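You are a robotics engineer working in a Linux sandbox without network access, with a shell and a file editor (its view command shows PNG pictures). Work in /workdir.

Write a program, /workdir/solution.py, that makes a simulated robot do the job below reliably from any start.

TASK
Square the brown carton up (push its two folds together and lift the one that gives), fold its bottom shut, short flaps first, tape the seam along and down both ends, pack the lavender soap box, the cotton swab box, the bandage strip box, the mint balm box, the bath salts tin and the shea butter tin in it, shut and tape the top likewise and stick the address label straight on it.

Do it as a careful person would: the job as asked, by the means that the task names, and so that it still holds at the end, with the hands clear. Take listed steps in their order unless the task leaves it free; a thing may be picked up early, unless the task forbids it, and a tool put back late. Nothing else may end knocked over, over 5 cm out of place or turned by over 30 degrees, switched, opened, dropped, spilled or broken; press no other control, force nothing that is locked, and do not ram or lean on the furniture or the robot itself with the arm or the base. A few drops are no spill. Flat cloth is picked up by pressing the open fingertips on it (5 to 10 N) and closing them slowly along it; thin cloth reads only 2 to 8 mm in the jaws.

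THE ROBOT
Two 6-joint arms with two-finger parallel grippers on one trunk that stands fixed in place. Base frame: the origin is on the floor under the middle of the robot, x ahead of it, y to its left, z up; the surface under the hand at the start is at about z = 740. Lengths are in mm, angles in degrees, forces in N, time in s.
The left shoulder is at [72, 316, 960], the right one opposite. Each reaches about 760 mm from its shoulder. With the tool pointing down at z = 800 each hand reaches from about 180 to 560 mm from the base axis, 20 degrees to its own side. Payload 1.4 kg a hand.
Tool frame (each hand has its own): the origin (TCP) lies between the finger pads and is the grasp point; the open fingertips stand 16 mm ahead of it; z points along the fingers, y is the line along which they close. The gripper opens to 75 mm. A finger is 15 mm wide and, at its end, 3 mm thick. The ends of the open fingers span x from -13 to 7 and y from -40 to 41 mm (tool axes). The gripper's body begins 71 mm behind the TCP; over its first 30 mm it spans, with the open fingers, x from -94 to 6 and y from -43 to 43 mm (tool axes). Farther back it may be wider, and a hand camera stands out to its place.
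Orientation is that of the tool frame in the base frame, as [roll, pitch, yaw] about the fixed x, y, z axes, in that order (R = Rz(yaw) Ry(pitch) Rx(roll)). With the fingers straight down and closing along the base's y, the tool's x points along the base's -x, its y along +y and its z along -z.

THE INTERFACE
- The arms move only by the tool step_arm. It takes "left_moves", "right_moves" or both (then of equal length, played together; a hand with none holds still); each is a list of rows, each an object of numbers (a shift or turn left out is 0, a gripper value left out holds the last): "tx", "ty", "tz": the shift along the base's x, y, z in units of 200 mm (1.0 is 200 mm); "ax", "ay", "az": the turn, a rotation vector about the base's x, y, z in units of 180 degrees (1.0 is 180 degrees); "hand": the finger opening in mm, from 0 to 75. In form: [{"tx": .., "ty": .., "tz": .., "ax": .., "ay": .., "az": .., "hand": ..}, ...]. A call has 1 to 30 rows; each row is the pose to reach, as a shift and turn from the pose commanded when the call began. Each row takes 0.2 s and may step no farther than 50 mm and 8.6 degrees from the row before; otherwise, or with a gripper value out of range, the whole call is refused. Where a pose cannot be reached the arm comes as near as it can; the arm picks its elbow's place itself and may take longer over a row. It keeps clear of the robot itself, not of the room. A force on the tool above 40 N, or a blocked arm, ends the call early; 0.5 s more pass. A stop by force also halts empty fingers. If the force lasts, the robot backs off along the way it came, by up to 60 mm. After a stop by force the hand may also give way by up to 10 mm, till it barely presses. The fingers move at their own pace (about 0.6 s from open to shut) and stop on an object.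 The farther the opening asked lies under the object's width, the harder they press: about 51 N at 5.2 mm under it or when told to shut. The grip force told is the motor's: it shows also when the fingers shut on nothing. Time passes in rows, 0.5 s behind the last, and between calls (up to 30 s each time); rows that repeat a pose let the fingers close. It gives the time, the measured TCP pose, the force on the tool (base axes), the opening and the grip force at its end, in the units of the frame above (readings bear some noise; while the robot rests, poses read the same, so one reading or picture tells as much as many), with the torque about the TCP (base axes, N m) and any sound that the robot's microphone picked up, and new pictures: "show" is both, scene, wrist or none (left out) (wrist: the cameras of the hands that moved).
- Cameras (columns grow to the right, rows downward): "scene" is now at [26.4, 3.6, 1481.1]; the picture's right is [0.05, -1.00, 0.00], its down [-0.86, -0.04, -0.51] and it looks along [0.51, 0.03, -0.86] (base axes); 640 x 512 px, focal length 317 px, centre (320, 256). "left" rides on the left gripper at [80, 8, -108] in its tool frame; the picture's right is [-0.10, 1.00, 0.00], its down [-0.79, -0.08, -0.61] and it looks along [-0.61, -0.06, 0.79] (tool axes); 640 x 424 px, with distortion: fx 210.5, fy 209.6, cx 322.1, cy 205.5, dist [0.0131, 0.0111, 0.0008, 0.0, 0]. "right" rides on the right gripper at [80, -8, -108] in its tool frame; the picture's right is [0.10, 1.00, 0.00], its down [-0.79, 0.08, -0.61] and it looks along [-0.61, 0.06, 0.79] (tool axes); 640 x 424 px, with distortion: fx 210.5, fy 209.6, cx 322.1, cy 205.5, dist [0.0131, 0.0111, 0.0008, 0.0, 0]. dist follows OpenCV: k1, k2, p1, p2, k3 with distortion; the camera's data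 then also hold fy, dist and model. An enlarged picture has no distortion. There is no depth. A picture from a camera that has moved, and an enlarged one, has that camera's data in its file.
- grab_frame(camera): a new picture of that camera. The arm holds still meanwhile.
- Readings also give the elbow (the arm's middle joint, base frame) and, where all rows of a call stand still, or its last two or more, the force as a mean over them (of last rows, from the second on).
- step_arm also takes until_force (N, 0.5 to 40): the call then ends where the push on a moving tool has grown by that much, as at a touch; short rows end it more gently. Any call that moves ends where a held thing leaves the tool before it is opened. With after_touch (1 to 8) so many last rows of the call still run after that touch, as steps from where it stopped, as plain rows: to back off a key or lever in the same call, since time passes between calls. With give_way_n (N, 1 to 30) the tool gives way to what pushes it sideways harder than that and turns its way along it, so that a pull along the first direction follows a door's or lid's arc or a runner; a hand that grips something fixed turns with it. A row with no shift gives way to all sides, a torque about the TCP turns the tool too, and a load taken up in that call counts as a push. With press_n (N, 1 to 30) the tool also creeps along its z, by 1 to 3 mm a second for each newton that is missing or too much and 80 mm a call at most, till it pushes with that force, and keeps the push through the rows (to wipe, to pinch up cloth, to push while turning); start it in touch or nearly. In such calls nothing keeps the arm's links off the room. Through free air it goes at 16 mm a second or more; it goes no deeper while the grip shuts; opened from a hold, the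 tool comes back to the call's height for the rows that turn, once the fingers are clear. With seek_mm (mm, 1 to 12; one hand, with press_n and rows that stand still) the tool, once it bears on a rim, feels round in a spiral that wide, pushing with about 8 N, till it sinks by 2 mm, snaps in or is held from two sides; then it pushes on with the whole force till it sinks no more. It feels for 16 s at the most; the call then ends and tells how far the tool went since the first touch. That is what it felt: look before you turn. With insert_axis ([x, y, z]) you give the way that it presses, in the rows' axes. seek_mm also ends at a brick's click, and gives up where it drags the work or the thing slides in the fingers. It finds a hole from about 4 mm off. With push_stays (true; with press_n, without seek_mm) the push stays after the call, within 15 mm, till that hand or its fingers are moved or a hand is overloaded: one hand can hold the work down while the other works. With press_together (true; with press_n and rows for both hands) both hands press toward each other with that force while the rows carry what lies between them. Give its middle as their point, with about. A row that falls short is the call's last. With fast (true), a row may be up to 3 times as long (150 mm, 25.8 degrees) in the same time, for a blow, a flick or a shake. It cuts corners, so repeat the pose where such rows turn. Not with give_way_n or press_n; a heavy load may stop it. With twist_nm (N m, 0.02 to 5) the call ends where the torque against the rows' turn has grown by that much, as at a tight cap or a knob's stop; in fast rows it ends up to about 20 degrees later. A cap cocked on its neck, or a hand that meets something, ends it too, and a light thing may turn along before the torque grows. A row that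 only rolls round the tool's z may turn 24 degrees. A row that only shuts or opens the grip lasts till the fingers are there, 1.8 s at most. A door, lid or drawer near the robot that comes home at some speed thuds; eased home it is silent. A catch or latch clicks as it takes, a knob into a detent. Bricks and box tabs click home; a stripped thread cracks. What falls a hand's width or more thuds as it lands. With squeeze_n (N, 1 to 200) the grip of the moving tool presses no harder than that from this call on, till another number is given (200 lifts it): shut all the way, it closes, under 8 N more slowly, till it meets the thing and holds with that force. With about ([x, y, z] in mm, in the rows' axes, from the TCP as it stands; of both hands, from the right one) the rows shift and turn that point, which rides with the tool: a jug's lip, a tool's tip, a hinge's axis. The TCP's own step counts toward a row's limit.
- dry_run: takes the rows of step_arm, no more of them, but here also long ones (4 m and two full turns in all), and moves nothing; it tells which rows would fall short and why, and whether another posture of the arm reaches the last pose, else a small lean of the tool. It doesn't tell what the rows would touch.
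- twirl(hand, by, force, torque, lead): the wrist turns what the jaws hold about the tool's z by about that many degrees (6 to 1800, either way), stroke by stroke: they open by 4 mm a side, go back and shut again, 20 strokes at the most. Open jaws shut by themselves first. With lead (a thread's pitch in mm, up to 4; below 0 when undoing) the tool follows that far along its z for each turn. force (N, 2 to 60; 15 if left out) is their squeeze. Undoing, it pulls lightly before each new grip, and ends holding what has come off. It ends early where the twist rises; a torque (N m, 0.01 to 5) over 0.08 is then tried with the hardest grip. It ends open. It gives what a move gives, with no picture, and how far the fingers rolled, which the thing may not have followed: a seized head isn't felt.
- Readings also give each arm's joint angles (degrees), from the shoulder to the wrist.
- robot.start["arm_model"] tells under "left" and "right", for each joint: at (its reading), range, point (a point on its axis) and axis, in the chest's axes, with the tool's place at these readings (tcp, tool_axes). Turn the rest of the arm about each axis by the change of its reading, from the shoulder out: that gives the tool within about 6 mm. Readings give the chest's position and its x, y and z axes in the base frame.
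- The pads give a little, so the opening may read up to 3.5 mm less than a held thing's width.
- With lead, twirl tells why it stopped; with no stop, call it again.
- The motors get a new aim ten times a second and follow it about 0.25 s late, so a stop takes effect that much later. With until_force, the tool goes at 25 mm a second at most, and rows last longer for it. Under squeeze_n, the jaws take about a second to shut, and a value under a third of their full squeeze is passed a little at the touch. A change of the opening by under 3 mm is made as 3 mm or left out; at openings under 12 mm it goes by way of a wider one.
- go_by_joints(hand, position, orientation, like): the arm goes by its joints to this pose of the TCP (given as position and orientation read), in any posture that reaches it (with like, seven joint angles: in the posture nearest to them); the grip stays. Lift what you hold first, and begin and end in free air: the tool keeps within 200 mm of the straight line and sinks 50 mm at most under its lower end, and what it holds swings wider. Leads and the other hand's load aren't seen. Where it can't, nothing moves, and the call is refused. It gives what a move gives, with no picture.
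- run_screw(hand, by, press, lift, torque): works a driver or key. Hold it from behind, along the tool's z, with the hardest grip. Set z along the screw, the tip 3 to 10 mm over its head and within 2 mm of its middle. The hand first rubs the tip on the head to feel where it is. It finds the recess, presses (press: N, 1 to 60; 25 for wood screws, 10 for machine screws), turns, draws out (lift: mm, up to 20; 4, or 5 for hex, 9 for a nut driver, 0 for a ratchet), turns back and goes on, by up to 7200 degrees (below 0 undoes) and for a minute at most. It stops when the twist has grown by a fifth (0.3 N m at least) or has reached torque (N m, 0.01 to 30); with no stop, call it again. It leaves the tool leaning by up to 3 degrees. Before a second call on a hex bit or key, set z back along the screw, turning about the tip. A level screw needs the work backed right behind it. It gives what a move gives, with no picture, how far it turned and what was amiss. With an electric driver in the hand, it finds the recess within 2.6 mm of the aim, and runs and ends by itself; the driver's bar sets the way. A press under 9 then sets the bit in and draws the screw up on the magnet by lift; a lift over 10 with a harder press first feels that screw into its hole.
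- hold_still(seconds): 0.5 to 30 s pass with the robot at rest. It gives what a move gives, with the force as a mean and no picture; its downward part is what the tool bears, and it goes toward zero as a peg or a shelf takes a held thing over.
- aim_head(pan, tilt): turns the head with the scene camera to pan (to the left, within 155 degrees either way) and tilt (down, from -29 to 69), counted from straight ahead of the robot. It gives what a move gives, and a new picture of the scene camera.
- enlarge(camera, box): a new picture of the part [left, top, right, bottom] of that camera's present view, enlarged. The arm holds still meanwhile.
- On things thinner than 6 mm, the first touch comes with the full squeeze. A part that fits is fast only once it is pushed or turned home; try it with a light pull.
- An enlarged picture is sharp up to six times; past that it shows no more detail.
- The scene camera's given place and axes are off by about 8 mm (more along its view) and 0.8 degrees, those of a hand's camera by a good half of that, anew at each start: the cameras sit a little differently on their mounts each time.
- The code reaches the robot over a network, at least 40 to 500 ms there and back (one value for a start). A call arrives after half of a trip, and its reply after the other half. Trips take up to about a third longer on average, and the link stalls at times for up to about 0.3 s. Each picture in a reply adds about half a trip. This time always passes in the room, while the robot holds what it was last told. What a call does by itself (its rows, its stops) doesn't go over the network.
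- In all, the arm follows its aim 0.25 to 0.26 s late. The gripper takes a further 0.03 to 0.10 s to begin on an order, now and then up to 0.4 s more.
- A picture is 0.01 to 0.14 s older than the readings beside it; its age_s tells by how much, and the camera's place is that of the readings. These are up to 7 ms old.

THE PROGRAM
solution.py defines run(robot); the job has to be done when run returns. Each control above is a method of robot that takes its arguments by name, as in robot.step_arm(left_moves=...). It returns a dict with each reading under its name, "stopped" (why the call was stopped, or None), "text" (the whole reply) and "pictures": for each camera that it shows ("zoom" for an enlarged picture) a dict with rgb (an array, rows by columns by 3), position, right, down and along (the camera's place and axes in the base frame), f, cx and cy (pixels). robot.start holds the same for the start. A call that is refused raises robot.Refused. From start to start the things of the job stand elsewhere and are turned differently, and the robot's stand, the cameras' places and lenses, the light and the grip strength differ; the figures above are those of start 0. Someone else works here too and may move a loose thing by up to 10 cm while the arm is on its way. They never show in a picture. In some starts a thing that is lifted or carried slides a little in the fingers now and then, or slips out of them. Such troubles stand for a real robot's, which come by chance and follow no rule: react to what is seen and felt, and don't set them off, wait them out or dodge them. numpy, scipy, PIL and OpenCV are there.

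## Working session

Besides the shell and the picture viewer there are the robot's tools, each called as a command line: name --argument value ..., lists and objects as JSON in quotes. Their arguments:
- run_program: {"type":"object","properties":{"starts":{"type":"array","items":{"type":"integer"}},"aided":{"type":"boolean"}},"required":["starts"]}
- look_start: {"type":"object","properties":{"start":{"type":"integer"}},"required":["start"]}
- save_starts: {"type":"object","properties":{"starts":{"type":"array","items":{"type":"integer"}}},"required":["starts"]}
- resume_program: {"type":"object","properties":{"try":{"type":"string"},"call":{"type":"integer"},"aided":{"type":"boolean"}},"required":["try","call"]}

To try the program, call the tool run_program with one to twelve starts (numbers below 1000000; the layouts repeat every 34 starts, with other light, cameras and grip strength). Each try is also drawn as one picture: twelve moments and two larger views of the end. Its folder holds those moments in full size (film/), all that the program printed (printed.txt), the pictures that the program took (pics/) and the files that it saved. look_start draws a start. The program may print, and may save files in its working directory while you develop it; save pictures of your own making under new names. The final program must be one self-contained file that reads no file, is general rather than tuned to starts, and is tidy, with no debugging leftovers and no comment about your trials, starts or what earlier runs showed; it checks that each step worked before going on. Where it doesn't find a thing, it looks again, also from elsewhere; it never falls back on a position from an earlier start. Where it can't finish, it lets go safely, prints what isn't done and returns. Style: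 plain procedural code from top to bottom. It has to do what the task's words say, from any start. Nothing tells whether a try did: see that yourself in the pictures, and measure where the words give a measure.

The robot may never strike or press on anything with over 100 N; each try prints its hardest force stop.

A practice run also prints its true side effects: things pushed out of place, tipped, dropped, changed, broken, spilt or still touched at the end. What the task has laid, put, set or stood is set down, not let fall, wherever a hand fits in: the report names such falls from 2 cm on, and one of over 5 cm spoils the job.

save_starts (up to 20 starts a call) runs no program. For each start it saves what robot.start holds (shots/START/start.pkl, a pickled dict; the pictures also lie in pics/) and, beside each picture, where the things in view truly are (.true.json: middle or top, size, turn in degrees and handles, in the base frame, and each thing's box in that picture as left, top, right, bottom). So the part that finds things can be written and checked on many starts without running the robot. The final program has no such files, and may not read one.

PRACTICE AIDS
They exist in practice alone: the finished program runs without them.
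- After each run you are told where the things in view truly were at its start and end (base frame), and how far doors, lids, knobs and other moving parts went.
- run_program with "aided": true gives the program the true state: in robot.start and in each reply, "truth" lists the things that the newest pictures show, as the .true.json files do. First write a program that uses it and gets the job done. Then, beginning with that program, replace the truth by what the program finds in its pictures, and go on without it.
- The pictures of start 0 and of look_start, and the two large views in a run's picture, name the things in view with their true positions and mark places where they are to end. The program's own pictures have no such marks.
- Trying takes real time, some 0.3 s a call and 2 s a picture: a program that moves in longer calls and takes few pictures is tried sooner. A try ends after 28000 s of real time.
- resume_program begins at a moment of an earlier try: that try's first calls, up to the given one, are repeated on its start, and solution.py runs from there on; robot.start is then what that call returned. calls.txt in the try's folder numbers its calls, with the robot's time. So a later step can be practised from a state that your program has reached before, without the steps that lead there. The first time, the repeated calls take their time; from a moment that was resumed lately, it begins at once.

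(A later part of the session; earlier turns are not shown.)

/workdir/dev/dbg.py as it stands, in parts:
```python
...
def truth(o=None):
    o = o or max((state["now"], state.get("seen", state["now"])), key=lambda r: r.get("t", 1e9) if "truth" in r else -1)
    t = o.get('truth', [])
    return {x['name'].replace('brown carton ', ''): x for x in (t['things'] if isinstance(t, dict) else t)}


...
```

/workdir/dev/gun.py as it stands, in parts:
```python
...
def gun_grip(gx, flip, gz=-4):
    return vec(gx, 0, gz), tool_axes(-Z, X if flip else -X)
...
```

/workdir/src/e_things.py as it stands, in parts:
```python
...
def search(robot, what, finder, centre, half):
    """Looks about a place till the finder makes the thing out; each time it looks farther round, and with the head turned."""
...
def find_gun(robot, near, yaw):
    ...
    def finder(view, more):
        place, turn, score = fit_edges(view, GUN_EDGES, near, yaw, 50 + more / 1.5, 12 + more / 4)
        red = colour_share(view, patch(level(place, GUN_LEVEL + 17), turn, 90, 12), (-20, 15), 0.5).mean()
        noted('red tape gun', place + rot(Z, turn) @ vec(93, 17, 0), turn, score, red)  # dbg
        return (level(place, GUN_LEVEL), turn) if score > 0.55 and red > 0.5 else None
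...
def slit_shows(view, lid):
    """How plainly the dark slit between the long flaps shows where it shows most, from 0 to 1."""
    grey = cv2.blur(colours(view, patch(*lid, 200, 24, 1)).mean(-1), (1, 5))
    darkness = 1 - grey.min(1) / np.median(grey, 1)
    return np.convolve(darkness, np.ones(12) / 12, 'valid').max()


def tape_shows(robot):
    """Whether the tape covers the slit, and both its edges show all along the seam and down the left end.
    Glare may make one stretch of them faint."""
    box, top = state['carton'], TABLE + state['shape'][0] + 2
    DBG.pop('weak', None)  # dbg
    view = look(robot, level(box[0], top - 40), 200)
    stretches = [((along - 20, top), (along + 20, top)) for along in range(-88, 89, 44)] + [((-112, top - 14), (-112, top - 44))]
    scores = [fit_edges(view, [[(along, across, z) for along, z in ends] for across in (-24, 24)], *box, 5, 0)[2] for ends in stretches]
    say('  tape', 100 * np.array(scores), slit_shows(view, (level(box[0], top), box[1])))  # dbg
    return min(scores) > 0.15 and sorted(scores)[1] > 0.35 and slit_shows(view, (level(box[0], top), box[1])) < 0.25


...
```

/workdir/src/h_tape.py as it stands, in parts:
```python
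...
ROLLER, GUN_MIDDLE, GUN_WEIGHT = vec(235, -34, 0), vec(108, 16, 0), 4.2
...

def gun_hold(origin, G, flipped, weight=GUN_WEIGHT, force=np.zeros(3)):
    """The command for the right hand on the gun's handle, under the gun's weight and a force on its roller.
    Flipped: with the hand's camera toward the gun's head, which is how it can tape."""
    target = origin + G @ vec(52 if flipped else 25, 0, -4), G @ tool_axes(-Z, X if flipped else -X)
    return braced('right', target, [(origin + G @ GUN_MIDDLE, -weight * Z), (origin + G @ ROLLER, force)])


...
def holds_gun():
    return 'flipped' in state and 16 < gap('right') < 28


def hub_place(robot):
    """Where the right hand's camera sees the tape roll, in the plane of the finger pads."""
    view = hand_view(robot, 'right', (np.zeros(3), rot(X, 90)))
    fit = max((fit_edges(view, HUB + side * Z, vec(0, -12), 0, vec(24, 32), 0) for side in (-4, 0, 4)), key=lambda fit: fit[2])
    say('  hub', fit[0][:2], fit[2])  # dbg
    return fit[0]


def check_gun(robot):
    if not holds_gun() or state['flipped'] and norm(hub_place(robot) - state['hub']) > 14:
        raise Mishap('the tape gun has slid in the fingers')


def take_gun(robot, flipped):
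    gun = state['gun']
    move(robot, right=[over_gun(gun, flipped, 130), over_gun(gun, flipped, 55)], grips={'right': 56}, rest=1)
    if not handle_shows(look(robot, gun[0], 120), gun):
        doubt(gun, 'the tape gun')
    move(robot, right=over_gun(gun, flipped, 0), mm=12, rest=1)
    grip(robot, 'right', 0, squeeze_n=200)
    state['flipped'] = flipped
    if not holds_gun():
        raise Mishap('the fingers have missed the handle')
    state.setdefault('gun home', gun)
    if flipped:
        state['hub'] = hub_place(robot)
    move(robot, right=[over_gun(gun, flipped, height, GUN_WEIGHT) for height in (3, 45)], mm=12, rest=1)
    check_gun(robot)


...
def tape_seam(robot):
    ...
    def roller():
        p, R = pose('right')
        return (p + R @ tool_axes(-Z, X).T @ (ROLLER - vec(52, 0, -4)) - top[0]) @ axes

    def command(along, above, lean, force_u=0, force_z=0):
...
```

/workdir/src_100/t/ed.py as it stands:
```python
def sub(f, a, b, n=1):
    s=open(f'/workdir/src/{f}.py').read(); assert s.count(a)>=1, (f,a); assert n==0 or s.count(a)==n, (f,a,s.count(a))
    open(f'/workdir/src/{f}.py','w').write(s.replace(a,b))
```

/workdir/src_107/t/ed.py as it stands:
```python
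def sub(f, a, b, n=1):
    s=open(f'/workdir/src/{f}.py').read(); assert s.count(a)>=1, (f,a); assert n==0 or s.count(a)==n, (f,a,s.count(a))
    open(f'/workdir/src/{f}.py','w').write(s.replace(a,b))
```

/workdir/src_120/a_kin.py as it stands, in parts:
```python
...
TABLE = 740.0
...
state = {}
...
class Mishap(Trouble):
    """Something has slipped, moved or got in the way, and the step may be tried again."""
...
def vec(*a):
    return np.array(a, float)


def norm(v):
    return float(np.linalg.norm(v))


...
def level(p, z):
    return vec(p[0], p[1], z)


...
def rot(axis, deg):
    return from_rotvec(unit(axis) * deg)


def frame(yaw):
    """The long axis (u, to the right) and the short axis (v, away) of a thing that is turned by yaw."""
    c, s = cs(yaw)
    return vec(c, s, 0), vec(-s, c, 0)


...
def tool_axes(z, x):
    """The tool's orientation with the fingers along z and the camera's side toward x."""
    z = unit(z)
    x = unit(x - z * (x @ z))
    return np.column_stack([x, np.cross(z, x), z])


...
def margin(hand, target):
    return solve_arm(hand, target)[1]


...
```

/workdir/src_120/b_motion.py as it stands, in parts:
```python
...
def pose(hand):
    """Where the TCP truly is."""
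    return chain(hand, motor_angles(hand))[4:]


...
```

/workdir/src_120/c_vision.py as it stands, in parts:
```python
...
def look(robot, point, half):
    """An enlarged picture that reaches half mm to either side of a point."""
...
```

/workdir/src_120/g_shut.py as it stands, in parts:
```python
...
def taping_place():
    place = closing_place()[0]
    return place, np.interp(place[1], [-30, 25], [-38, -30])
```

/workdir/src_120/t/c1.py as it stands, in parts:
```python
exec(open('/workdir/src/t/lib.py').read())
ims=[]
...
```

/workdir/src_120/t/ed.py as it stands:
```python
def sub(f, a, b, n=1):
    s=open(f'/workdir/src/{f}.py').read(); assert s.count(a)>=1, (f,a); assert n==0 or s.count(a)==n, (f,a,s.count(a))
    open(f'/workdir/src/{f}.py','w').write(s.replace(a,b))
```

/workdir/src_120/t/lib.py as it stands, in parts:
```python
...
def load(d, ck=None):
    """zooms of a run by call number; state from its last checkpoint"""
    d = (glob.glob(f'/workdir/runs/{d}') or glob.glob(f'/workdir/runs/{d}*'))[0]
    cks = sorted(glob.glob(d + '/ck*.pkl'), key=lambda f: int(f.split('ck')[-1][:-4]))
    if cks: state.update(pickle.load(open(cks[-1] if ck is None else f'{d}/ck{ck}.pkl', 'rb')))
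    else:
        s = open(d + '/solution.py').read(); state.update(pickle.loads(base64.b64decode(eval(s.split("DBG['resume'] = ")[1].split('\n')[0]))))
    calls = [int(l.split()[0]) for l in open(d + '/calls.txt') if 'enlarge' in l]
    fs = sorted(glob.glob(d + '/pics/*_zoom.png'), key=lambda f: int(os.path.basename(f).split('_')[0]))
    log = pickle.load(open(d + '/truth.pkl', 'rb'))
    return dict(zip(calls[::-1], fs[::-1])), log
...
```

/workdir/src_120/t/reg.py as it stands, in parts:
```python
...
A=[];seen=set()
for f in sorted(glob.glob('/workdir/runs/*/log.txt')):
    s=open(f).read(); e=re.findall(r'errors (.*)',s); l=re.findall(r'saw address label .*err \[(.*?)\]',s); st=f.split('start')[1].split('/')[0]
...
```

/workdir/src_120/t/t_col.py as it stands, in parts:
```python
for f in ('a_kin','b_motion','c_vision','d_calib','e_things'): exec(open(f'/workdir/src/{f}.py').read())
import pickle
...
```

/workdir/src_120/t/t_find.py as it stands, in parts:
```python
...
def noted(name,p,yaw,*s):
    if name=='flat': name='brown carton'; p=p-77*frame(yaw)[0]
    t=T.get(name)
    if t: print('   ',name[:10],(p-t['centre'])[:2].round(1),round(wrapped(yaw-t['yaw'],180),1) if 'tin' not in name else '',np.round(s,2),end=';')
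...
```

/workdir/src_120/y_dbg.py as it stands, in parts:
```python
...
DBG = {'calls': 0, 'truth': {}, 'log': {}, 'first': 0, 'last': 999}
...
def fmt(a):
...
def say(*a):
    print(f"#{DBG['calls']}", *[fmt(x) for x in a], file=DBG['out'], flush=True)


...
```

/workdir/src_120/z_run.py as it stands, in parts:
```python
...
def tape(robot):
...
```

```bash
cd /workdir; awk '{c=substr($1,2)+0} c>=206' runs/122_start161/log.txt | cut -c1-150 | head -60
```

```text
#206   !!  rip
#206    roller [101.8 10.4 0 2 8] [89.4 -6.7 10.4] [1.5 -0.6 1.3]
#207   !!  rip
#207    roller [83.4 10.4 0 2 10] [73 -2.1 10.1] [1.5 0.9 1.3]
#208   !!  rip
#208    roller [47.6 10.1 0 2 11] [37.4 -0.5 10.3] [8.7 1.2 1.3]
#209   !!  rip
#209    roller [3.6 10.1 5 2 11] [-1.5 0.4 10] [12.3 1 1.3]
#214 aside  | l p[430 59 919] e[24 -32 39] a[-11 -8 -4] F[0 1 22] g0 | r p[446 -38 1108] e[4 0 16] a[2 -3 -1] F[2 0 4] g22
#215 aside c[374 -84 864] y-38.0 t90 bbf=90 lbf=90 fbf=90 lw=88 rbf=90
#216   !!  rip, rip, rip
#216    roller [-60 10.1 40 2 12] [-59.6 4.4 8.1] [12 -2.1 1.3]
#217   !!  rip, rip
#217    roller [-85 8.1 54 2 11] [-83.4 3.2 7.4] [10.9 -4.4 1.3]
#218   !!  rip
#218    roller [-101.2 7.4 54 2 8] [-99 1.8 7.5] [9.4 -5.6 1.3]
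#219    roller [-107.2 7.4 54 1 6] [-104.1 -1.2 8.2] [9.4 -4.8 1.3]
#220    roller [-112.2 7.4 54 1 6] [-107 -1.7 8.3] [9.4 -3.6 1.3]
#221    roller [-117.2 7.4 54 1 6] [-111.8 -0.9 8.1] [9.4 -2.9 1.3]
#222    roller [-122.2 7.4 54 1 6] [-129.6 -7.4 -13.6] [9.4 2.2 1.3]
#223    roller [-129.2 -16.6 54 0 1] [-126.2 2.2 -20.9] [9.4 0.7 4.4]
#225   !!  rip
#225    roller [-127.2 -16.6 54 -4 1] [-121.9 1 -18.8] [9.4 -0 5.9]
#226    roller [-121.9 -16.6 54 -7 1] [-112.4 -1.8 -15.8] [9.4 1.3 5.9]
#227   !!  rip
#227    roller [-121.9 -62.6 52 -7 2] [-112 -2.4 -63.1] [9.4 3 5.9]
#228    roller [-121.9 -62.6 44 -5 0] [-112.4 3.2 -58.8] [9.4 0.7 5.9]
#229   !!  snap
#229    roller [-121.9 -62.6 37 -5 0] [-115.1 3.5 -56.2] [9.4 -1.7 5.9]
#235    lay 46 1.16
#236    lay 39 0.12
#237    lay 32 0.86
#238    lay 25 0.82
#239    lay 18 0.36
#240    lay 11 0.61
#241    lay 4 2.26
#246   saw (172, (90, 90)) [428.2 -31.9] -36.2 score 1.03 0.91 0.94 err [4.1 -2.6] -0.2
#247   tape [79.4 76.4 71.1 51.3 56.4 71.9] 0.03
#248 == stage 6 turning it upright t=529
#250 twisted  | l p[447 51 899] e[1 11 -2] a[3 -1 0] F[-5 7 -1] g0 | r p[396 -181 896] e[-3 -11 -6] a[-3 1 -1] F[2 -4 -1] g0
#254   saw (172, (90, 90)) [424.4 -62.8] -100.8 score 0.97 err [0.5 -2.8] -0.8
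#254 goal [425.1 -68 740] -100.55
#256 squeezed  | l p[399 73 875] e[2 3 2] a[-0 -0 0] F[1 9 -0] g40 | r p[351 -180 874] e[1 -2 1] a[0 -0 -0] F[-2 -10 2] g40
#257 squeezed c[350 -46 864] y-100.0 t90 lw=88 lbf=90 rbf=90 ltf=1 rtf=-0 fbf=90
#259 down  | l p[486 49 869] e[3 5 3] a[-0 -0 1] F[0 7 1] g40 | r p[441 -203 869] e[3 -4 4] a[1 -0 -1] F[-2 -4 3] g40
#260 down c[454 -72 896] y-100.0 t180 lw=88 lbf=90 rbf=90 ltf=1 rtf=-0 fbf=90 bbf=90
#264   saw one end shut [415.8 -66.8] -100.1 score 1.10 0.84 0.80 err [-1.9 -0.9] 0.9
#264 c[454 -73 895] y-101.0 t180 rtf=-0
#266 at flap  | l p[355 -41 900] e[0 -0 2] a[-1 0 -0] F[-1 2 2] g50
#267 gripped  | l p[356 -42 907] e[2 -1 9] a[-1 -2 -0] F[-1 0 1] g3
#268 gripped c[455 -72 896] y-100.0 t179 ftf=-10 ltf=1 rtf=-0 fbf=90 lw=88 btf=0 lbf=90
#270 down  | l p[417 -67 893] e[-1 -1 6] a[-1 0 -0] F[-5 2 3] g3
#271 down c[412 -80 790] y-120.0 t90 ftf=3 ltf=1 rtf=-0 btf=0 fbf=90 lw=88 lbf=90
#275   saw (98, (0, 0)) [342.7 -47.6] -120.0 score 1.10 0.83 err [-4.3 -5.1] -0.0
#275 c[412 -80 790] y-120.0 t90 rtf=-0
#279 carried  | l p[436 35 895] e[3 -1 0] a[0 -1 1] F[-3 3 -1] g3 | r p[266 -108 895] e[-1 -1 -0] a[-0 0 1] F[-2 -2 -1] g3
#283   saw (98, (0, 0)) [351.6 -37.7] -140.2 score 1.07 err [-3.2 -2] 0.8
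#283 goal [350 -35.6 740] -139.17
#284 == stage 7 packing t=628
#285 END c[402 -94 790] y-141.0 t90 rtf=0
```

```bash
cd /workdir; cat > src/t/tp4.py <<'E'
exec(open('/workdir/src/t/lib.py').read())
import re
first = True
for f in sorted(glob.glob('/workdir/runs/*/log.txt')):
    d = os.path.dirname(f)
    if int(os.path.basename(d)[:3]) < 86 or not os.path.exists(d + '/truth.pkl'): continue
    L = open(f).read().splitlines(); log = pickle.load(open(d + '/truth.pkl', 'rb'))
    for i, l in enumerate(L):
        if 'roller [-60' in l:
            saw = [x for x in L[:i] if 'saw (' in x]
            if not saw: continue
            m = re.search(r'\) \[(\S+) (\S+)\] (\S+) .*err \[(\S+) (\S+)\] (\S+)', saw[-1])
            if not m: continue
            yaw = float(m[3]); ev = vec(float(m[4]), float(m[5]), 0) @ frame(yaw)[1]
            lat = [float(re.findall(r'-?[\d.]+', x.split('] [')[1])[1]) for x in ([y for y in L[i-9:i] if 'roller' in y][-1], l)]
            a = [x for x in L[i-3:i] if 'aside c' in x]; s = ''
            if a and int(a[0].split()[0][1:]) in log:
                t = log[int(a[0].split()[0][1:])]; g, c = t.get('red tape gun'), t.get('brown carton')
                if g and c:
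                    if first: print(g); first = False
                    v = frame(c['yaw'])[1]; mid = vec(*c['centre']) + (75 if c['centre'][2] > 840 else -75) * v
                    s = f"gun v {(vec(*g['centre']) - mid) @ v:.1f} yaw {g['yaw'] - c['yaw']:.0f} tilt {g['tilt']}"
            rips = ' | '.join(x.split('!!')[1].strip() for x in L[i-1:i+3] if '!!' in x)
            hub = [x for x in L[:i] if 'hub' in x][-1].split('hub')[1]
            print(os.path.basename(d), l.split()[0], f'ev {ev:.1f} eyaw {m[6]} lat {lat} hub{hub}', s, rips.replace('rip, ', 'r').replace('rip', 'r'))
E
python3 src/t/tp4.py; grep -n "def lid_of" -A6 src/*.py
```

```text
086_start0 #191 ev 4.9 eyaw -0.2 lat [2.0, 2.9] hub [-1.3 -1.9] 0.75  rrrr | r
086_start0 #435 ev 2.6 eyaw -0.0 lat [1.0, 2.4] hub [1.7 -3.7] 0.76  rrr | r
086_start1 #185 ev -0.8 eyaw 0.2 lat [-0.3, 2.8] hub [1.9 -4.9] 0.73  rrr | rr
086_start16 #192 ev 1.2 eyaw 0.6 lat [1.1, 2.4] hub [0.3 2.4] 0.68  rrr | rr
086_start16 #456 ev -1.7 eyaw -1.1 lat [1.1, 3.3] hub [0.7 4.7] 0.75  rrrr | r
086_start21 #200 ev 2.8 eyaw -0.6 lat [-0.4, 2.8] hub [7.2 0] 0.75  rrr | rr
086_start21 #428 ev -2.1 eyaw 0.1 lat [-0.6, 3.2] hub [4.5 -5.8] 0.77  rr | snap, r
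086_start26 #235 ev 1.1 eyaw -0.3 lat [0.0, 3.4] hub [4.3 6.4] 0.74  rrr | rr
086_start26 #506 ev -2.4 eyaw -0.9 lat [1.3, 2.5] hub [4.4 7] 0.75  rrr | rr
086_start33 #254 ev 4.2 eyaw -0.4 lat [-1.3, 4.0] hub [-3.6 3.9] 0.67  rrr | rr
086_start33 #522 ev 1.1 eyaw 0.6 lat [0.7, 3.4] hub [-3.1 4.4] 0.69  rrrr | r
087_start1 #193 ev -0.0 eyaw -0.4 lat [-0.9, 3.7] hub [4.5 -7.5] 0.83  rrr | rr
087_start1 #565 ev -4.2 eyaw -0.4 lat [0.8, 5.0] hub [1.3 -3.6] 0.81  rrrr | r
087_start21 #207 ev 2.2 eyaw 0.3 lat [-0.3, 2.8] hub [7.2 0] 0.75  rrr | rr
087_start21 #464 ev -0.6 eyaw -0.2 lat [0.8, 3.1] hub [7.7 -0.5] 0.79  rrrr | r
087_start28 #192 ev 6.4 eyaw 0.2 lat [-0.1, 2.6] hub [8.2 -3.3] 0.74  rrr | r
087_start28 #446 ev 1.2 eyaw -0.0 lat [1.3, 3.7] hub [7.7 -4.5] 0.79  rrrr | r
087_start5 #193 ev 0.7 eyaw 0.4 lat [-0.3, 2.9] hub [-4 -2.3] 0.57  rrrr | r
087_start5 #434 ev -4.1 eyaw -0.2 lat [0.4, 2.8] hub [-0.4 -0.2] 0.54  rrrr | r
087_start6 #212 ev 6.9 eyaw 0.2 lat [0.0, 3.7] hub [7.3 2.8] 0.72  rrr | rr
092_start106 #236 ev 1.3 eyaw 0.8 lat [-0.2, 2.7] hub [8.7 8.7] 0.71  rrr | rr
092_start106 #468 ev -2.5 eyaw 0.0 lat [-0.5, 3.7] hub [6.3 5.4] 0.70  rrr | rr
092_start108 #193 ev 2.6 eyaw 0.1 lat [0.2, 3.5] hub [8.5 4.5] 0.77  rrr | rr
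092_start108 #450 ev -0.7 eyaw 0.2 lat [1.3, 3.6] hub [6.1 2.5] 0.71  rrrr | r
092_start110 #193 ev 5.1 eyaw -0.0 lat [-0.4, 4.0] hub [10.4 8.9] 0.61  rrrr | r
092_start110 #442 ev 0.9 eyaw -0.6 lat [0.4, 3.7] hub [10.2 10.2] 0.63  rrrr | r
092_start121 #193 ev 2.0 eyaw 0.1 lat [0.4, 4.0] hub [5.6 13.1] 0.76  rrr | rr
092_start121 #432 ev -1.4 eyaw 0.4 lat [0.6, 3.5] hub [6.3 15] 0.77  rrrr | r
092_start139 #194 ev 0.7 eyaw 0.4 lat [0.0, 4.0] hub [2.8 4.9] 0.78  rrrr | r
092_start139 #436 ev -5.0 eyaw 0.6 lat [0.1, 3.1] hub [4.7 6.8] 0.78  rrrr | r
100_start126 #222 ev 2.8 eyaw 0.6 lat [-0.5, 2.7] hub [13.9 2.4] 0.75  rrrr | r
100_start126 #519 ev -0.2 eyaw -1.1 lat [-0.8, 7.0] hub [12.9 2.6] 0.72  rrrr | r
100_start138 #202 ev 2.6 eyaw -0.2 lat [0.2, 3.1] hub [3.7 6.8] 0.66  rrrr | r
100_start138 #433 ev -0.9 eyaw -0.2 lat [0.5, 3.5] hub [5.9 6.7] 0.67  rrrr | r
100_start146 #202 ev 1.4 eyaw -0.2 lat [-2.2, 2.3] hub [6.8 5.4] 0.79  rrrr | r
100_start146 #443 ev -0.8 eyaw -0.4 lat [0.6, 4.1] hub [6.3 6.5] 0.78  rrrr | r
100_start147 #243 ev 3.1 eyaw 0.4 lat [-0.6, 2.5] hub [5.4 -6.6] 0.80  rrrr | r
100_start147 #476 ev -1.6 eyaw 0.0 lat [0.6, 3.6] hub [4.5 -10.3] 0.83  snap
100_start147 #544 ev -0.8 eyaw 0.0 lat [0.8, 1.7] hub [6.9 -3.9] 0.81  rrr | r
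100_start149 #202 ev -0.2 eyaw -0.6 lat [-0.9, 3.4] hub [4.2 -0.7] 0.78  rrr | rr
100_start149 #443 ev -3.0 eyaw 0.4 lat [1.0, 2.2] hub [5.6 1.6] 0.77  rrr | rr
{'name': 'red tape gun', 'centre': [506.0, -55.0, 1070.0], 'size': [307.0, 125.0, 58.0], 'yaw': -55.0, 'tilt': 89, 'foot_top_z': [913.0, 1227.0], 'handles': [[490.0, -40.0, 1162.0]]}
106_start143 #216 ev 2.0 eyaw 0.2 lat [-0.6, 2.9] hub [1.7 6.2] 0.62 gun v 3.0 yaw -17 tilt 89 rrr | rr
106_start143 #476 ev -2.0 eyaw 0.0 lat [-0.4, 3.9] hub [6.1 12] 0.68 gun v 0.4 yaw -15 tilt 89 rrrr | r
106_start145 #217 ev 1.1 eyaw -0.4 lat [0.1, 2.8] hub [8.1 4.8] 0.57 gun v 5.3 yaw -9 tilt 89 rrr | rr
106_start145 #507 ev -3.1 eyaw -0.3 lat [0.2, 3.1] hub [9 4] 0.56 gun v 1.9 yaw -13 tilt 89 rrrr | r
106_start148 #223 ev 3.7 eyaw 0.7 lat [0.9, 2.5] hub [2.8 4.5] 0.75 gun v 4.0 yaw -5 tilt 90 rrr | rr
106_start148 #475 ev -1.2 eyaw -0.2 lat [-1.0, 3.7] hub [0.9 -1] 0.80 gun v 0.3 yaw 32 tilt 92 rrrr | r
106_start150 #224 ev -1.3 eyaw 0.0 lat [0.3, 3.5] hub [8.2 14.8] 0.70 gun v 4.4 yaw -19 tilt 89 rrr | rr
106_start150 #557 ev -5.2 eyaw -0.6 lat [-0.3, 4.9] hub [7.2 13.4] 0.77 gun v 2.4 yaw -10 tilt 90 rrrr | r
106_start150 #623 ev -4.2 eyaw -0.6 lat [-0.4, 4.3] hub [7.7 13.8] 0.76 gun v 1.2 yaw -2 tilt 90 rrr | rr
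106_start151 #217 ev 0.7 eyaw -0.4 lat [0.7, 3.1] hub [4.7 9.9] 0.73 gun v 4.5 yaw -5 tilt 90 rrrr | r
106_start151 #477 ev -2.3 eyaw -0.4 lat [-1.1, 4.5] hub [4.7 9.9] 0.75 gun v 1.6 yaw -18 tilt 89 rrrr | r
106_start153 #217 ev 2.4 eyaw 0.2 lat [0.9, 2.7] hub [-7.8 -2.6] 0.70 gun v 6.1 yaw -7 tilt 89 rrr | rr
106_start153 #491 ev -1.7 eyaw 0.0 lat [0.3, 3.2] hub [-10.2 -2.7] 0.66 gun v 2.0 yaw -5 tilt 90 rrrr | r
106_start154 #217 ev 3.4 eyaw -0.4 lat [1.7, 2.7] hub [5.3 12.9] 0.74 gun v 4.3 yaw -16 tilt 89 rrr | rr
106_start154 #487 ev -0.2 eyaw 0.3 lat [-0.0, 4.8] hub [4 12.5] 0.76 gun v 1.0 yaw -15 tilt 89 rrrr | r
106_start156 #216 ev 1.3 eyaw -0.2 lat [-1.0, 3.8] hub [1.6 5.6] 0.68 gun v 6.8 yaw 35 tilt 92 rrr | rr
106_start156 #466 ev -4.1 eyaw 0.2 lat [0.2, 3.7] hub [0.7 8.7] 0.66 gun v 0.5 yaw -10 tilt 89 rrrr | r
107_start158 #216 ev 2.7 eyaw 0.6 lat [-0.3, 4.8] hub [3.5 12.9] 0.60 gun v 2.7 yaw 5 tilt 90 rrrr | r
107_start158 #510 ev -1.0 eyaw -0.1 lat [-1.2, 4.5] hub [4.9 14.8] 0.63 gun v -0.2 yaw -5 tilt 90 rrrr | r
107_start159 #217 ev -1.0 eyaw -0.3 lat [-0.9, 3.6] hub [3.5 7.3] 0.68 gun v -0.7 yaw -2 tilt 90 rrrr | r
107_start159 #470 ev -4.2 eyaw 0.2 lat [0.3, 3.6] hub [6.8 10.4] 0.68 gun v -1.5 yaw 0 tilt 90 rrrr | r
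107_start161 #217 ev 0.3 eyaw 0.3 lat [0.0, 4.7] hub [5.5 7.6] 0.68 gun v 8.0 yaw 47 tilt 93 rr | snap, r
107_start161 #484 ev -2.7 eyaw 0.2 lat [-0.1, 3.4] hub [2.3 9.3] 0.72 gun v -0.0 yaw -2 tilt 90 rrrr | r
107_start163 #217 ev 3.2 eyaw 0.4 lat [0.6, 4.4] hub [-7.1 -10.9] 0.59 gun v 5.2 yaw -8 tilt 90 rrr | rr
107_start163 #494 ev -1.6 eyaw -0.4 lat [-1.0, 5.6] hub [-7.3 -7.3] 0.59 gun v -2.0 yaw -9 tilt 90 rrr | rr
107_start165 #216 ev 1.1 eyaw 0.4 lat [-1.7, 3.2] hub [2.4 4.1] 0.69 gun v 1.1 yaw -5 tilt 90 rrrr | r
107_start165 #460 ev -3.0 eyaw -0.4 lat [-0.6, 2.6] hub [3.1 5.5] 0.68 gun v -0.9 yaw -9 tilt 89 rrrr | r
107_start166 #217 ev 1.8 eyaw -0.1 lat [1.0, 3.0] hub [5.7 9.2] 0.64 gun v 4.7 yaw 1 tilt 90 rrr | rr
107_start166 #479 ev -1.4 eyaw -0.6 lat [-1.3, 2.7] hub [-0.5 3.5] 0.65 gun v 1.2 yaw -19 tilt 89 rrrr | r
107_start167 #217 ev 1.8 eyaw 0.6 lat [-1.2, 3.5] hub [1.4 -1.4] 0.64 gun v 2.9 yaw -9 tilt 89 rrr | r
107_start168 #223 ev -1.2 eyaw -0.3 lat [0.2, 3.5] hub [5.9 3.8] 0.64 gun v 6.1 yaw -1 tilt 90 rrr | rr
107_start168 #481 ev -3.5 eyaw 0.1 lat [-0.4, 5.2] hub [4.4 5.3] 0.64 gun v 1.3 yaw -6 tilt 90 rrr | rr
118_start2041 #216 ev 1.3 eyaw 0.0 lat [0.4, 2.7] hub [4.7 9] 0.77 gun v 6.1 yaw -10 tilt 89 rrrr | r
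118_start3108 #223 ev -0.3 eyaw 0.6 lat [0.6, 3.0] hub [1.2 8.3] 0.74 gun v 3.7 yaw -9 tilt 89 rrr | rr
118_start3108 #491 ev -4.3 eyaw -0.4 lat [-0.6, 5.3] hub [4.2 9.9] 0.78 gun v -0.1 yaw -11 tilt 89 rrr | rr
121_start161 #216 ev 0.0 eyaw 0.2 lat [-0.5, 2.6] hub [4 5.6] 0.69 gun v 6.3 yaw 44 tilt 93 rrr | rr
122_start161 #216 ev 0.1 eyaw 0.2 lat [0.4, 4.4] hub [2.3 8.7] 0.69 gun v 5.4 yaw -16 tilt 89 rrr | rr
src/g_shut.py:3:def lid_of(above=0):
src/g_shut.py-4-    """The standing carton's place at the level of its upper hinges, and its yaw."""
src/g_shut.py-5-    return spot(state['carton'], height=state['shape'][0] + above), state['carton'][1]
src/g_shut.py-6-
src/g_shut.py-7-
src/g_shut.py-8-def start_short_flaps(robot):
src/g_shut.py-9-    """An open tube shears flat between sliding fingertips, so the pads of the outer fingers bend its short flaps till they brace it."""
```

```bash
cd /workdir; sed -i "s/hub = \[x for x in L\[:i\] if 'hub' in x\]\[-1\].split('hub')\[1\]/H = np.array([[float(q) for q in re.findall(r'-?[\\\\d.]+', x.split('hub')[1])[:2]] for x in L[:i] if 'hub' in x][-3:]); hub = fmt(H[1] - H[0]) + fmt(H[-1] - H[0])/" src/t/tp4.py; python3 src/t/tp4.py | grep -v "^{" | awk '{$3="";$5="";$6="";$7="";$8="";$9=""; print}' | grep "gun v\|086_start21\|147"
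```

```text
086_start21 #200  2.8      hub[-1.2 -0.7][1.8 1.4] rrr | rr
086_start21 #428  -2.1      hub[0 -5][0.3 -5.1] rr | snap, r
100_start147 #243  3.1      hub[-1.9 -1.9][0.2 -3.8] rrrr | r
100_start147 #476  -1.6      hub[0 0.5][1.2 -5.1] snap
100_start147 #544  -0.8      hub[-1 -1.5][1.9 1] rrr | r
106_start143 #216  2.0      hub[1 1][2 2] gun v 3.0 yaw -17 tilt 89 rrr | rr
106_start143 #476  -2.0      hub[0 -0.4][6.3 7.3] gun v 0.4 yaw -15 tilt 89 rrrr | r
106_start145 #217  1.1      hub[0.3 0.8][1.2 1.7] gun v 5.3 yaw -9 tilt 89 rrr | rr
106_start145 #507  -3.1      hub[0 0.5][1.3 1.3] gun v 1.9 yaw -13 tilt 89 rrrr | r
106_start148 #223  3.7      hub[-1.1 -0.7][1.7 1.2] gun v 4.0 yaw -5 tilt 90 rrr | rr
106_start148 #475  -1.2      hub[-2 -1.9][0.6 -2.9] gun v 0.3 yaw 32 tilt 92 rrrr | r
106_start150 #224  -1.3      hub[0.2 -0.7][3.1 1.7] gun v 4.4 yaw -19 tilt 89 rrr | rr
106_start150 #557  -5.2      hub[-1.3 -0.9][0.9 0] gun v 2.4 yaw -10 tilt 90 rrrr | r
106_start150 #623  -4.2      hub[0.4 0][1.3 0.4] gun v 1.2 yaw -2 tilt 90 rrr | rr
106_start151 #217  0.7      hub[-0.5 -0.9][0 0] gun v 4.5 yaw -5 tilt 90 rrrr | r
106_start151 #477  -2.3      hub[0 -0.5][0.5 0] gun v 1.6 yaw -18 tilt 89 rrrr | r
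106_start153 #217  2.4      hub[-5.1 -5.6][-3.7 -4.2] gun v 6.1 yaw -7 tilt 89 rrr | rr
106_start153 #491  -1.7      hub[-0.5 -1][0.4 0.8] gun v 2.0 yaw -5 tilt 90 rrrr | r
106_start154 #217  3.4      hub[0.1 0.1][0.9 1.4] gun v 4.3 yaw -16 tilt 89 rrr | rr
106_start154 #487  -0.2      hub[0.2 0.5][1 1] gun v 1.0 yaw -15 tilt 89 rrrr | r
106_start156 #216  1.3      hub[-2.4 -2.3][0.4 -2.6] gun v 6.8 yaw 35 tilt 92 rrr | rr
106_start156 #466  -4.1      hub[-5.7 -6.2][0.9 0.9] gun v 0.5 yaw -10 tilt 89 rrrr | r
107_start158 #216  2.7      hub[-0.5 0.2][0.9 -0.8] gun v 2.7 yaw 5 tilt 90 rrrr | r
107_start158 #510  -1.0      hub[0 0][0.9 0] gun v -0.2 yaw -5 tilt 90 rrrr | r
107_start159 #217  -1.0      hub[0.2 0][-3.1 -4.7] gun v -0.7 yaw -2 tilt 90 rrrr | r
107_start159 #470  -4.2      hub[-0.7 -0.8][-1.2 -2.5] gun v -1.5 yaw 0 tilt 90 rrrr | r
107_start161 #217  0.3      hub[-1 -1.4][0.3 -5.6] gun v 8.0 yaw 47 tilt 93 rr | snap, r
107_start161 #484  -2.7      hub[0 -0.5][-3.4 -4.4] gun v -0.0 yaw -2 tilt 90 rrrr | r
107_start163 #217  3.2      hub[-0.3 0.1][-0.3 -1.3] gun v 5.2 yaw -8 tilt 90 rrr | rr
107_start163 #494  -1.6      hub[0.4 0.4][0.2 0.2] gun v -2.0 yaw -9 tilt 90 rrr | rr
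107_start165 #216  1.1      hub[-1.1 -0.5][1.1 0.3] gun v 1.1 yaw -5 tilt 90 rrrr | r
107_start165 #460  -3.0      hub[-5.4 -5.9][1.2 1.4] gun v -0.9 yaw -9 tilt 89 rrrr | r
107_start166 #217  1.8      hub[-0.5 -0.5][9.2 6.1] gun v 4.7 yaw 1 tilt 90 rrr | rr
107_start166 #479  -1.4      hub[5.5 6.2][2.3 1.8] gun v 1.2 yaw -19 tilt 89 rrrr | r
107_start167 #217  1.8      hub[-0.2 0.3][1.7 0.8] gun v 2.9 yaw -9 tilt 89 rrr | r
107_start168 #223  -1.2      hub[-1.2 -1.5][1 1.2] gun v 6.1 yaw -1 tilt 90 rrr | rr
107_start168 #481  -3.5      hub[-0.4 -1.3][-0.5 -1] gun v 1.3 yaw -6 tilt 90 rrr | rr
118_start2041 #216  1.3      hub[0 0][1.5 1.1] gun v 6.1 yaw -10 tilt 89 rrrr | r
118_start3108 #223  -0.3      hub[-2.5 -1.5][-1.5 -1.4] gun v 3.7 yaw -9 tilt 89 rrr | rr
118_start3108 #491  -4.3      hub[0 -0.5][1.3 0.9] gun v -0.1 yaw -11 tilt 89 rrr | rr
121_start161 #216  0.0      hub[0.1 -0.3][-1.6 -7.5] gun v 6.3 yaw 44 tilt 93 rrr | rr
122_start161 #216  0.1      hub[1.4 1.4][-2.4 -3.5] gun v 5.4 yaw -16 tilt 89 rrr | rr
```

```bash
cd /workdir; cp src_120/h_tape.py src/h_tape.py; cd src; grep -n "over_gun\|gun_hold\|'flipped'" *.py | grep -v "^h_tape" ; python3 - <<'E'
exec(open('t/ed.py').read())
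sub('e_things', "    DBG.pop('weak', None)  # dbg\n", "")
sub('e_things', """    box, top = state['carton'], TABLE + state['shape'][0] + 2
    view = look(robot, level(box[0], top - 40), 200)
""", """    box, top = state['carton'], TABLE + state['shape'][0] + 2
    view = look(robot, level(box[0], top - 40), 200)
    slit = slit_shows(view, (level(box[0], top), box[1]))
""")
sub('e_things', "100 * np.array(scores), slit_shows(view, (level(box[0], top), box[1])))  # dbg", "100 * np.array(scores), slit)  # dbg")
sub('e_things', "return min(scores) > 0.15 and sorted(scores)[1] > 0.35 and slit_shows(view, (level(box[0], top), box[1])) < 0.25",
    "return slit < 0.25 and min(scores) > 0.15 and sorted(scores)[1] > 0.35")
sub('h_tape', '''def gun_hold(origin, G, flipped, weight=GUN_WEIGHT, force=np.zeros(3)):
    """The command for the right hand on the gun's handle, under the gun's weight and a force on its roller.
    Flipped: with the hand's camera toward the gun's head, which is how it can tape."""
    target = origin + G @ vec(52 if flipped else 25, 0, -4), G @ tool_axes(-Z, X if flipped else -X)
''', '''def gun_grip(flipped):
    """The right hand's pose on the handle in the gun's axes, the gun's head having sagged in the fingers as last seen.
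    Flipped: with the hand's camera toward the gun's head, which is how it can tape."""
    return vec(52 if flipped else 25, 0, -4), rot(Y, -state['sag']) @ tool_axes(-Z, X if flipped else -X)


def gun_hold(origin, G, flipped, weight=GUN_WEIGHT, force=np.zeros(3)):
    """The command for the right hand on the gun's handle, under the gun's weight and a force on its roller."""
    place, R = gun_grip(flipped)
    target = origin + G @ place, G @ R
''')
sub('h_tape', '''def check_gun(robot):
    if not holds_gun() or state['flipped'] and norm(hub_place(robot) - state['hub']) > 14:
        raise Mishap('the tape gun has slid in the fingers')
''', '''def check_gun(robot):
    """Makes sure that the gun is still held, and notes its sag: the roll's shift across the camera's slanting line of sight."""
    shift = hub_place(robot) - state['hub'] if state['flipped'] else np.zeros(3)
    if not holds_gun() or norm(shift) > 14:
        raise Mishap('the tape gun has slid in the fingers')
    state['sag'] = np.clip(np.degrees((1.1 * shift[0] - shift[1]) / 77), -2, 8)
    say('  sag', state['sag'])  # dbg
''')
sub('h_tape', """def take_gun(robot, flipped):
    gun = state['gun']
""", """def take_gun(robot, flipped):
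    gun, state['sag'] = state['gun'], 0
""")
sub('h_tape', """        p, R = pose('right')
        return (p + R @ tool_axes(-Z, X).T @ (ROLLER - vec(52, 0, -4)) - top[0]) @ axes
""", """        (p, R), (place, held) = pose('right'), gun_grip(True)
        return (p + R @ held.T @ (ROLLER - place) - top[0]) @ axes
""")
E
cd ..; cat > src/t/tp5.py <<'E'
exec(open('/workdir/src/t/lib.py').read())
for d in ('107_start161', '118_start3108', '118_start2041', '107_start158', '107_start166'):
    state.update(pickle.load(open(f'/workdir/runs/{d}/ck5.pkl', 'rb')))
    place, yaw = taping_place(); u, v = frame(yaw)
    for h in (172, 98):
        out = []
        for sag in (-2, 0, 4, 8):
            state['sag'] = sag; m = []
            for along, above, lean in ((180, 20, 0), (150, -56, 0), (120, 10, 0), (5, 10, 5), (-60, 8, 40), (-85, 8, 54), (-122, -62, 52), (-122, -62, 30)):
                G = rot(v, -lean) @ np.column_stack([-Z, u, -v]); o = place + (h + 2 + above) * Z + along * u - G @ ROLLER
                p, R = gun_grip(True); m.append(margin('right', (o + G @ p, G @ R)))
            out.append(min(m))
        print(d, h, fmt(place), fmt(out))
E
python3 src/t/tp5.py; python3 src/mk.py from=107_start161:5 last=5
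```

```text
z_run.py:19:    for key in ('flipped', 'taken from'):
107_start161 172 [425.1 -30 740] [19.8 23 29.6 36.5]
107_start161 98 [425.1 -30 740] [-0.1 3.3 10.3 17.7]
118_start3108 172 [470 -30 740] [18.9 22 28.2 34.7]
118_start3108 98 [470 -30 740] [-0.5 2.7 9.2 16.1]
118_start2041 172 [470 -30 740] [21.3 24.4 30.6 34.9]
118_start2041 98 [470 -30 740] [2.3 5.5 11.9 18.7]
107_start158 172 [409.6 -30 740] [16.2 19.5 26.3 33.6]
107_start158 98 [409.6 -30 740] [-3.8 -0.3 7 14.7]
107_start166 172 [470 -30 740] [20.9 23.9 30 35.6]
107_start166 98 [470 -30 740] [2.2 5.3 11.6 18.3]
resume 107_start161 call 156
```

```bash
cd /workdir/src; python3 - <<'E'
exec(open('t/ed.py').read())
sub('h_tape', "/ 77), -2, 8)", "/ 77), 0, 8)")
E
cd ..; python3 src/mk.py from=107_start161:5 last=5
```

```text
resume 107_start161 call 156
```

resume_program --try "107_start161" --call 156 --aided true

```text
start 161: the program ran to its end; ended at 529 s after 93 calls; force stops 0; side effects: none; picture: runs/123_start161/film.png
truly, at the start (base frame, mm): brown carton middle [318.0, -38.0, 742.0], turned -85.0 degrees; lavender soap box middle [360.0, 359.0, 763.0], turned 5.0 degrees; brown carton inside top [276.0, -41.0, 818.0], turned -85.0 degrees; cotton swab box middle [470.0, 369.0, 764.0], turned 5.0 degrees; bandage strip box middle [368.0, 275.0, 762.0], turned 5.0 degrees; mint balm box middle [477.0, 285.0, 766.0], turned 5.0 degrees; bath salts tin middle [375.0, 195.0, 773.0], turned 5.0 degrees; shea butter tin middle [485.0, 205.0, 766.0], turned 5.0 degrees; address label middle [430.0, -498.0, 824.0], turned -90.0 degrees; brown carton left bottom flap middle [233.0, -10.0, 748.0], turned to 0.0 degrees (shut 90.0, open 0.0); brown carton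 left wall middle [315.0, -3.0, 748.0], turned to 2.0 degrees (shut 90.0, open 0.0); brown carton front bottom flap middle [232.0, -45.0, 742.0], turned to 0.0 degrees (shut 90.0, open 0.0); brown carton left top flap middle [397.0, 4.0, 748.0], turned to 0.0 degrees (shut 90.0, open 0.0); brown carton front top flap middle [404.0, -31.0, 742.0], turned to 0.0 degrees (shut 90.0, open 0.0); brown carton back bottom flap middle [244.0, -194.0, 751.0], turned to 0.0 degrees (shut 90.0, open 0.0); brown carton back wall middle [330.0, -187.0, 751.0], turned to 178.0 degrees (shut 90.0, open 0.0)
truly, at the end (base frame, mm): brown carton middle [380.0, -89.0, 864.0], turned -36.0 degrees; lavender soap box middle [360.0, 359.0, 763.0], turned 5.0 degrees; brown carton inside top [426.0, -27.0, 906.0], turned -36.0 degrees; cotton swab box middle [470.0, 369.0, 764.0], turned 5.0 degrees; bandage strip box middle [368.0, 275.0, 762.0], turned 5.0 degrees; mint balm box middle [477.0, 285.0, 766.0], turned 5.0 degrees; bath salts tin middle [375.0, 195.0, 773.0], turned 5.0 degrees; shea butter tin middle [485.0, 205.0, 766.0], turned 5.0 degrees; address label middle [430.0, -498.0, 824.0], turned -90.0 degrees; red tape gun middle [298.0, -442.0, 778.0], turned -90.0 degrees; label feeder middle [456.0, -498.0, 786.0], turned -90.0 degrees; packing work board middle [405.0, -435.0, 744.0], turned -90.0 degrees; toiletries work board middle [423.0, 275.0, 744.0], turned 5.0 degrees
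truly, parts that move: brown carton left bottom flap turns from 90 (shut) to 0 (open) degrees: 0 at the start, 0 to 90 on the way, 90 at the end; brown carton left wall turns from 90 (shut) to 0 (open) degrees: 2 at the start, 2 to 87.6 on the way, 87.6 at the end; brown carton front bottom flap turns from 90 (shut) to 0 (open) degrees: 0 at the start, 0 to 90.3 on the way, 90.2 at the end; brown carton left top flap turns from 90 (shut) to 0 (open) degrees: 0 at the start, 0 to 1 on the way, 1 at the end; brown carton front top flap turns from 90 (shut) to 0 (open) degrees: 0 at the start, 0 to 0.8 on the way, 0.8 at the end; brown carton back bottom flap turns from 90 (shut) to 0 (open) degrees: 0 at the start, 0 to 90.3 on the way, 90.3 at the end; brown carton back wall turns from 90 (shut) to 0 (open) degrees: 178 at the start, 92.4 to 178 on the way, 92.4 at the end; brown carton right wall turns from 90 (shut) to 0 (open) degrees: 87.6 at the start, 87.6 to 87.6 on the way, 87.6 at the end
```

```bash
cd /workdir; d=$(ls -d runs/123*); grep "sag\|hub\|tape \[\|MISHAP\|lay " $d/log.txt | cut -c1-100 | tr '\n' ';'; echo; python3 src/t/tp4.py | tail -3; grep "roller" $d/log.txt | cut -c1-90
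```

```text
#168   sag 0.00;#171    lay 46 1.18;#172    lay 39 1.92;#173    lay 32 1.36;#174    lay 25 1.50;#175    lay 18 1.64;#176    lay 11 0.50;#177    lay 4 0.65;#187   hub [4.7 12.2] 0.73;#189   hub [6.1 14.1] 0.73;#189   sag 0.00;#197   hub [4.2 10.8] 0.68;#197   sag 0.63;#235    lay 46 0.78;#236    lay 39 1.02;#237    lay 32 0.67;#238    lay 25 0.62;#239    lay 18 0.08;#240    lay 11 0.53;#241    lay 4 0.69;#247   tape [76 76 70.3 51.6 55.1 67.1] 0.03;
121_start161 #216 ev 0.0 eyaw 0.2 lat [-0.5, 2.6] hub[0.1 -0.3][-1.6 -7.5] gun v 6.3 yaw 44 tilt 93 rrr | rr
122_start161 #216 ev 0.1 eyaw 0.2 lat [0.4, 4.4] hub[1.4 1.4][-2.4 -3.5] gun v 5.4 yaw -16 tilt 89 rrr | rr
123_start161 #216 ev 0.2 eyaw 0.2 lat [-0.1, 3.9] hub[1.4 1.9][-0.5 -1.4] gun v 4.0 yaw -20 tilt 89 rrr | rr
#198    roller [150 -56 0] [148.8 0 -55.2] [0.8 -0 -0.6]
#199    roller [140 -56 0] [138.5 -0.8 -58.4] [1.8 0.5 1.2]
#200    roller [122 -56 0 4] [121.5 1.4 -56.1] [1.8 -0.5 1.2]
#201    roller [121.5 -56 0 7] [118.5 1 -55.8] [1.8 -1.1 1.2]
#202    roller [118.5 -15 0 7 -2] [117.9 2.8 -10.4] [1.8 -3.1 1.2]
#203    roller [115.5 -6 0 2.5 -2] [118.7 3.7 2.7] [1.8 -5.7 1.2]
#204    roller [115.5 -1 0 2.5 -2] [115.6 0.5 8] [1.8 -6 1.2]
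#205    roller [115.5 4 0 2.5 -2] [103.6 -1.9 13] [1.8 -4.7 1.2]
#206    roller [103.6 10 0 2 8] [92.1 -5.5 10.4] [1.8 -0.9 1.2]
#207    roller [86.1 10.4 0 2 9] [75 -1.3 10.3] [1.8 0.1 1.2]
#208    roller [48.5 10.3 0 2 9] [40.1 -0.7 9.5] [7.7 0.6 1.2]
#209    roller [4.5 10.3 5 2 9] [-1 -0.1 9.1] [11.6 0.6 1.2]
#216    roller [-60 10.3 40 2 9] [-59.4 3.9 7.1] [11.2 -2.1 1.2]
#217    roller [-85 7.1 54 2 9] [-83.8 3.2 6.3] [10.3 -4.4 1.2]
#218    roller [-100.7 6.3 54 2 8] [-98.6 3 6.6] [8.9 -6.5 1.2]
#219    roller [-106.7 6.3 54 1 6] [-104.5 -1.2 7.7] [8.9 -5.6 1.2]
#220    roller [-111.7 6.3 54 1 6] [-106.6 -1.5 7.7] [8.9 -4.6 1.2]
#221    roller [-116.7 6.3 54 1 6] [-111.6 -0.7 7.8] [8.9 -4 1.2]
#222    roller [-121.7 6.3 54 1 6] [-129 -7.6 -14.1] [8.9 1.2 1.2]
#223    roller [-128.7 -17.7 54 0 1] [-125.1 0.8 -22.1] [8.9 0.7 4.2]
#225    roller [-126.7 -17.7 54 -4 1] [-120.6 0.5 -19.7] [8.9 0.4 5.6]
#226    roller [-120.6 -17.7 54 -7 1] [-111.5 -0.9 -17.8] [8.9 1 5.6]
#227    roller [-120.6 -63.7 52 -7 2] [-111 -1.2 -63.6] [8.9 1.8 5.6]
#228    roller [-120.6 -63.7 44 -5 0] [-111.8 2.6 -59.1] [8.9 0 5.6]
#229    roller [-120.6 -63.7 37 -5 0] [-114.3 3.3 -57.2] [8.9 -2.3 5.6]
```

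```bash
cd /workdir; awk '{c=substr($1,2)+0} (c>=176 && c<=198) || (c>=226 && c<=236)' runs/121_start161/log.txt | cut -c1-130; sed -n 226,236p runs/121_start161/calls.txt; tail -3 runs/121_start161/calls.txt; sed -n 37,75p src/b_motion.py; grep -n "saw (172" runs/107_start161/log.txt | head -5
```

```text
#176    lay 11 1.29
#177    lay 4 0.74
#182   saw red tape gun [300.8 -449.2] -89.3 score 0.69 1.00 err [-1.2 -3.2] 0.7
#184   handle 1.00 0.00
#187   hub [5.6 13.1] 0.76
#189   hub [5.7 12.8] 0.74
#194 holding  | l p[355 25 925] e[19 -18 19] a[-5 -5 -0] F[-2 1 22] g58
#195 holding c[374 -85 864] y-38.0 t90 lbf=90 lw=88 fbf=90 bbf=90 ltf=1
#197   hub [4 5.6] 0.69
#198    roller [150 -56 0] [148.7 -0.3 -55.4] [0.9 0.2 -0.4]
#226   !!  rip
#226    roller [-121.4 -16.9 54 -7 1] [-117.3 0.7 -16.9] [8.9 -0.7 5.9]
#227   !!  rip
#227    roller [-121.4 -62.9 52 -7 2] [-116.9 -1.6 -63.4] [8.9 0.5 5.9]
#228   !!  snap
#228    roller [-121.4 -62.9 44 -5 0] [-118 2.1 -61.6] [8.9 -1 5.9]
#234    lay 46 0.09
#235    lay 39 0.93
#236    lay 32 0.08
226 481.5 s step_arm
227 483.7 s step_arm
228 485.5 s step_arm
229 487.7 s step_arm
230 491.7 s step_arm
231 494.3 s step_arm
232 498.6 s step_arm
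233 504.1 s step_arm
234 507.0 s step_arm
235 508.2 s step_arm
236 509.4 s step_arm
246 524.9 s enlarge
247 526.3 s hold_still
248 527.5 s aim_head
def play(robot, rows, grips=None, **options):
    """Sends true poses, a list for each hand, in calls of 30 rows at most."""
    angles = {hand: [solve_arm(hand, target)[0] for target in poses] for hand, poses in rows.items()}
    for first in range(0, len(next(iter(rows.values()))), 30):
        moves = {}
        for hand in rows:
            p0, R0 = chain(hand, state['aim'][hand], AS_READ)[4:]
            moves[hand + '_moves'] = []
            for q in angles[hand][first:first + 30]:
                p, R = chain(hand, q, AS_READ)[4:]
                row = dict(zip(('tx', 'ty', 'tz', 'ax', 'ay', 'az'), np.r_[(p - p0) / 200, rotvec(R @ R0.T) / 180].tolist()))
                if grips and hand in grips:
                    row['hand'] = float(np.clip(grips[hand], 0, 75))
                moves[hand + '_moves'].append(row)
        now = state['now'] = robot.step_arm(**moves, **options)
        state['heard'] += str(now.get('heard', ''))
        cut_short = now['stopped'] or next((key for key in now if 'out of reach' in key), None)
        for hand in rows:
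            state['aim'][hand] = motor_angles(hand) if cut_short else angles[hand][first:first + 30][-1]
        called(now, cut_short)  # dbg
        if now['stopped']:
            raise Mishap(now['stopped'])
        if cut_short:
            return


def round_by_wrist(hand, a, b):
    """Eight poses from a to b. A wide turn goes the way that the wrist's joints allow."""
    qa, qb = solve_arm(hand, a)[0], solve_arm(hand, b)[0]
    if norm(rotvec(b[1] @ a[1].T)) < 50 and abs(qa[5] - qb[5]) < 90:
        return [between(a, b, t) for t in np.arange(1, 9) / 8]
    return [(a[0] + (b[0] - a[0]) * t, chain(hand, qa + (qb - qa) * t)[5]) for t in np.arange(1, 8) / 8] + [b]


def steps(a, b, mm, deg):
    return max(norm(b[0] - a[0]) / mm, norm(rotvec(b[1] @ a[1].T)) / deg, 1e-3)


def move(robot, left=None, right=None, mm=35.0, deg=7.0, rest=0, grips=None, **options):
40:#101   saw (172, (0, 0)) [429.1 -34] -65.2 score 1.14 0.65 err [1.6 -3.5] 0.8
49:#123   saw (172, (70, 0)) [432.4 -34] -65.4 score 0.96 0.83 0.85 0.73 0.71 0.75 err [1.9 -4.5] 0.6
63:#155   saw (172, (90, 51)) [431 -35.7] -66.4 score 1.14 0.64 0.68 0.64 0.60 err [2 -3] 0.6
67:#162   saw (172, (90, 51)) [423 -28.4] -37.7 score 1.10 err [3.8 -2.5] 0.3
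130:#246   saw (172, (90, 90)) [426.1 -30.7] -37.0 score 1.02 0.94 0.94 err [5.9 -3.8] 1.0
```

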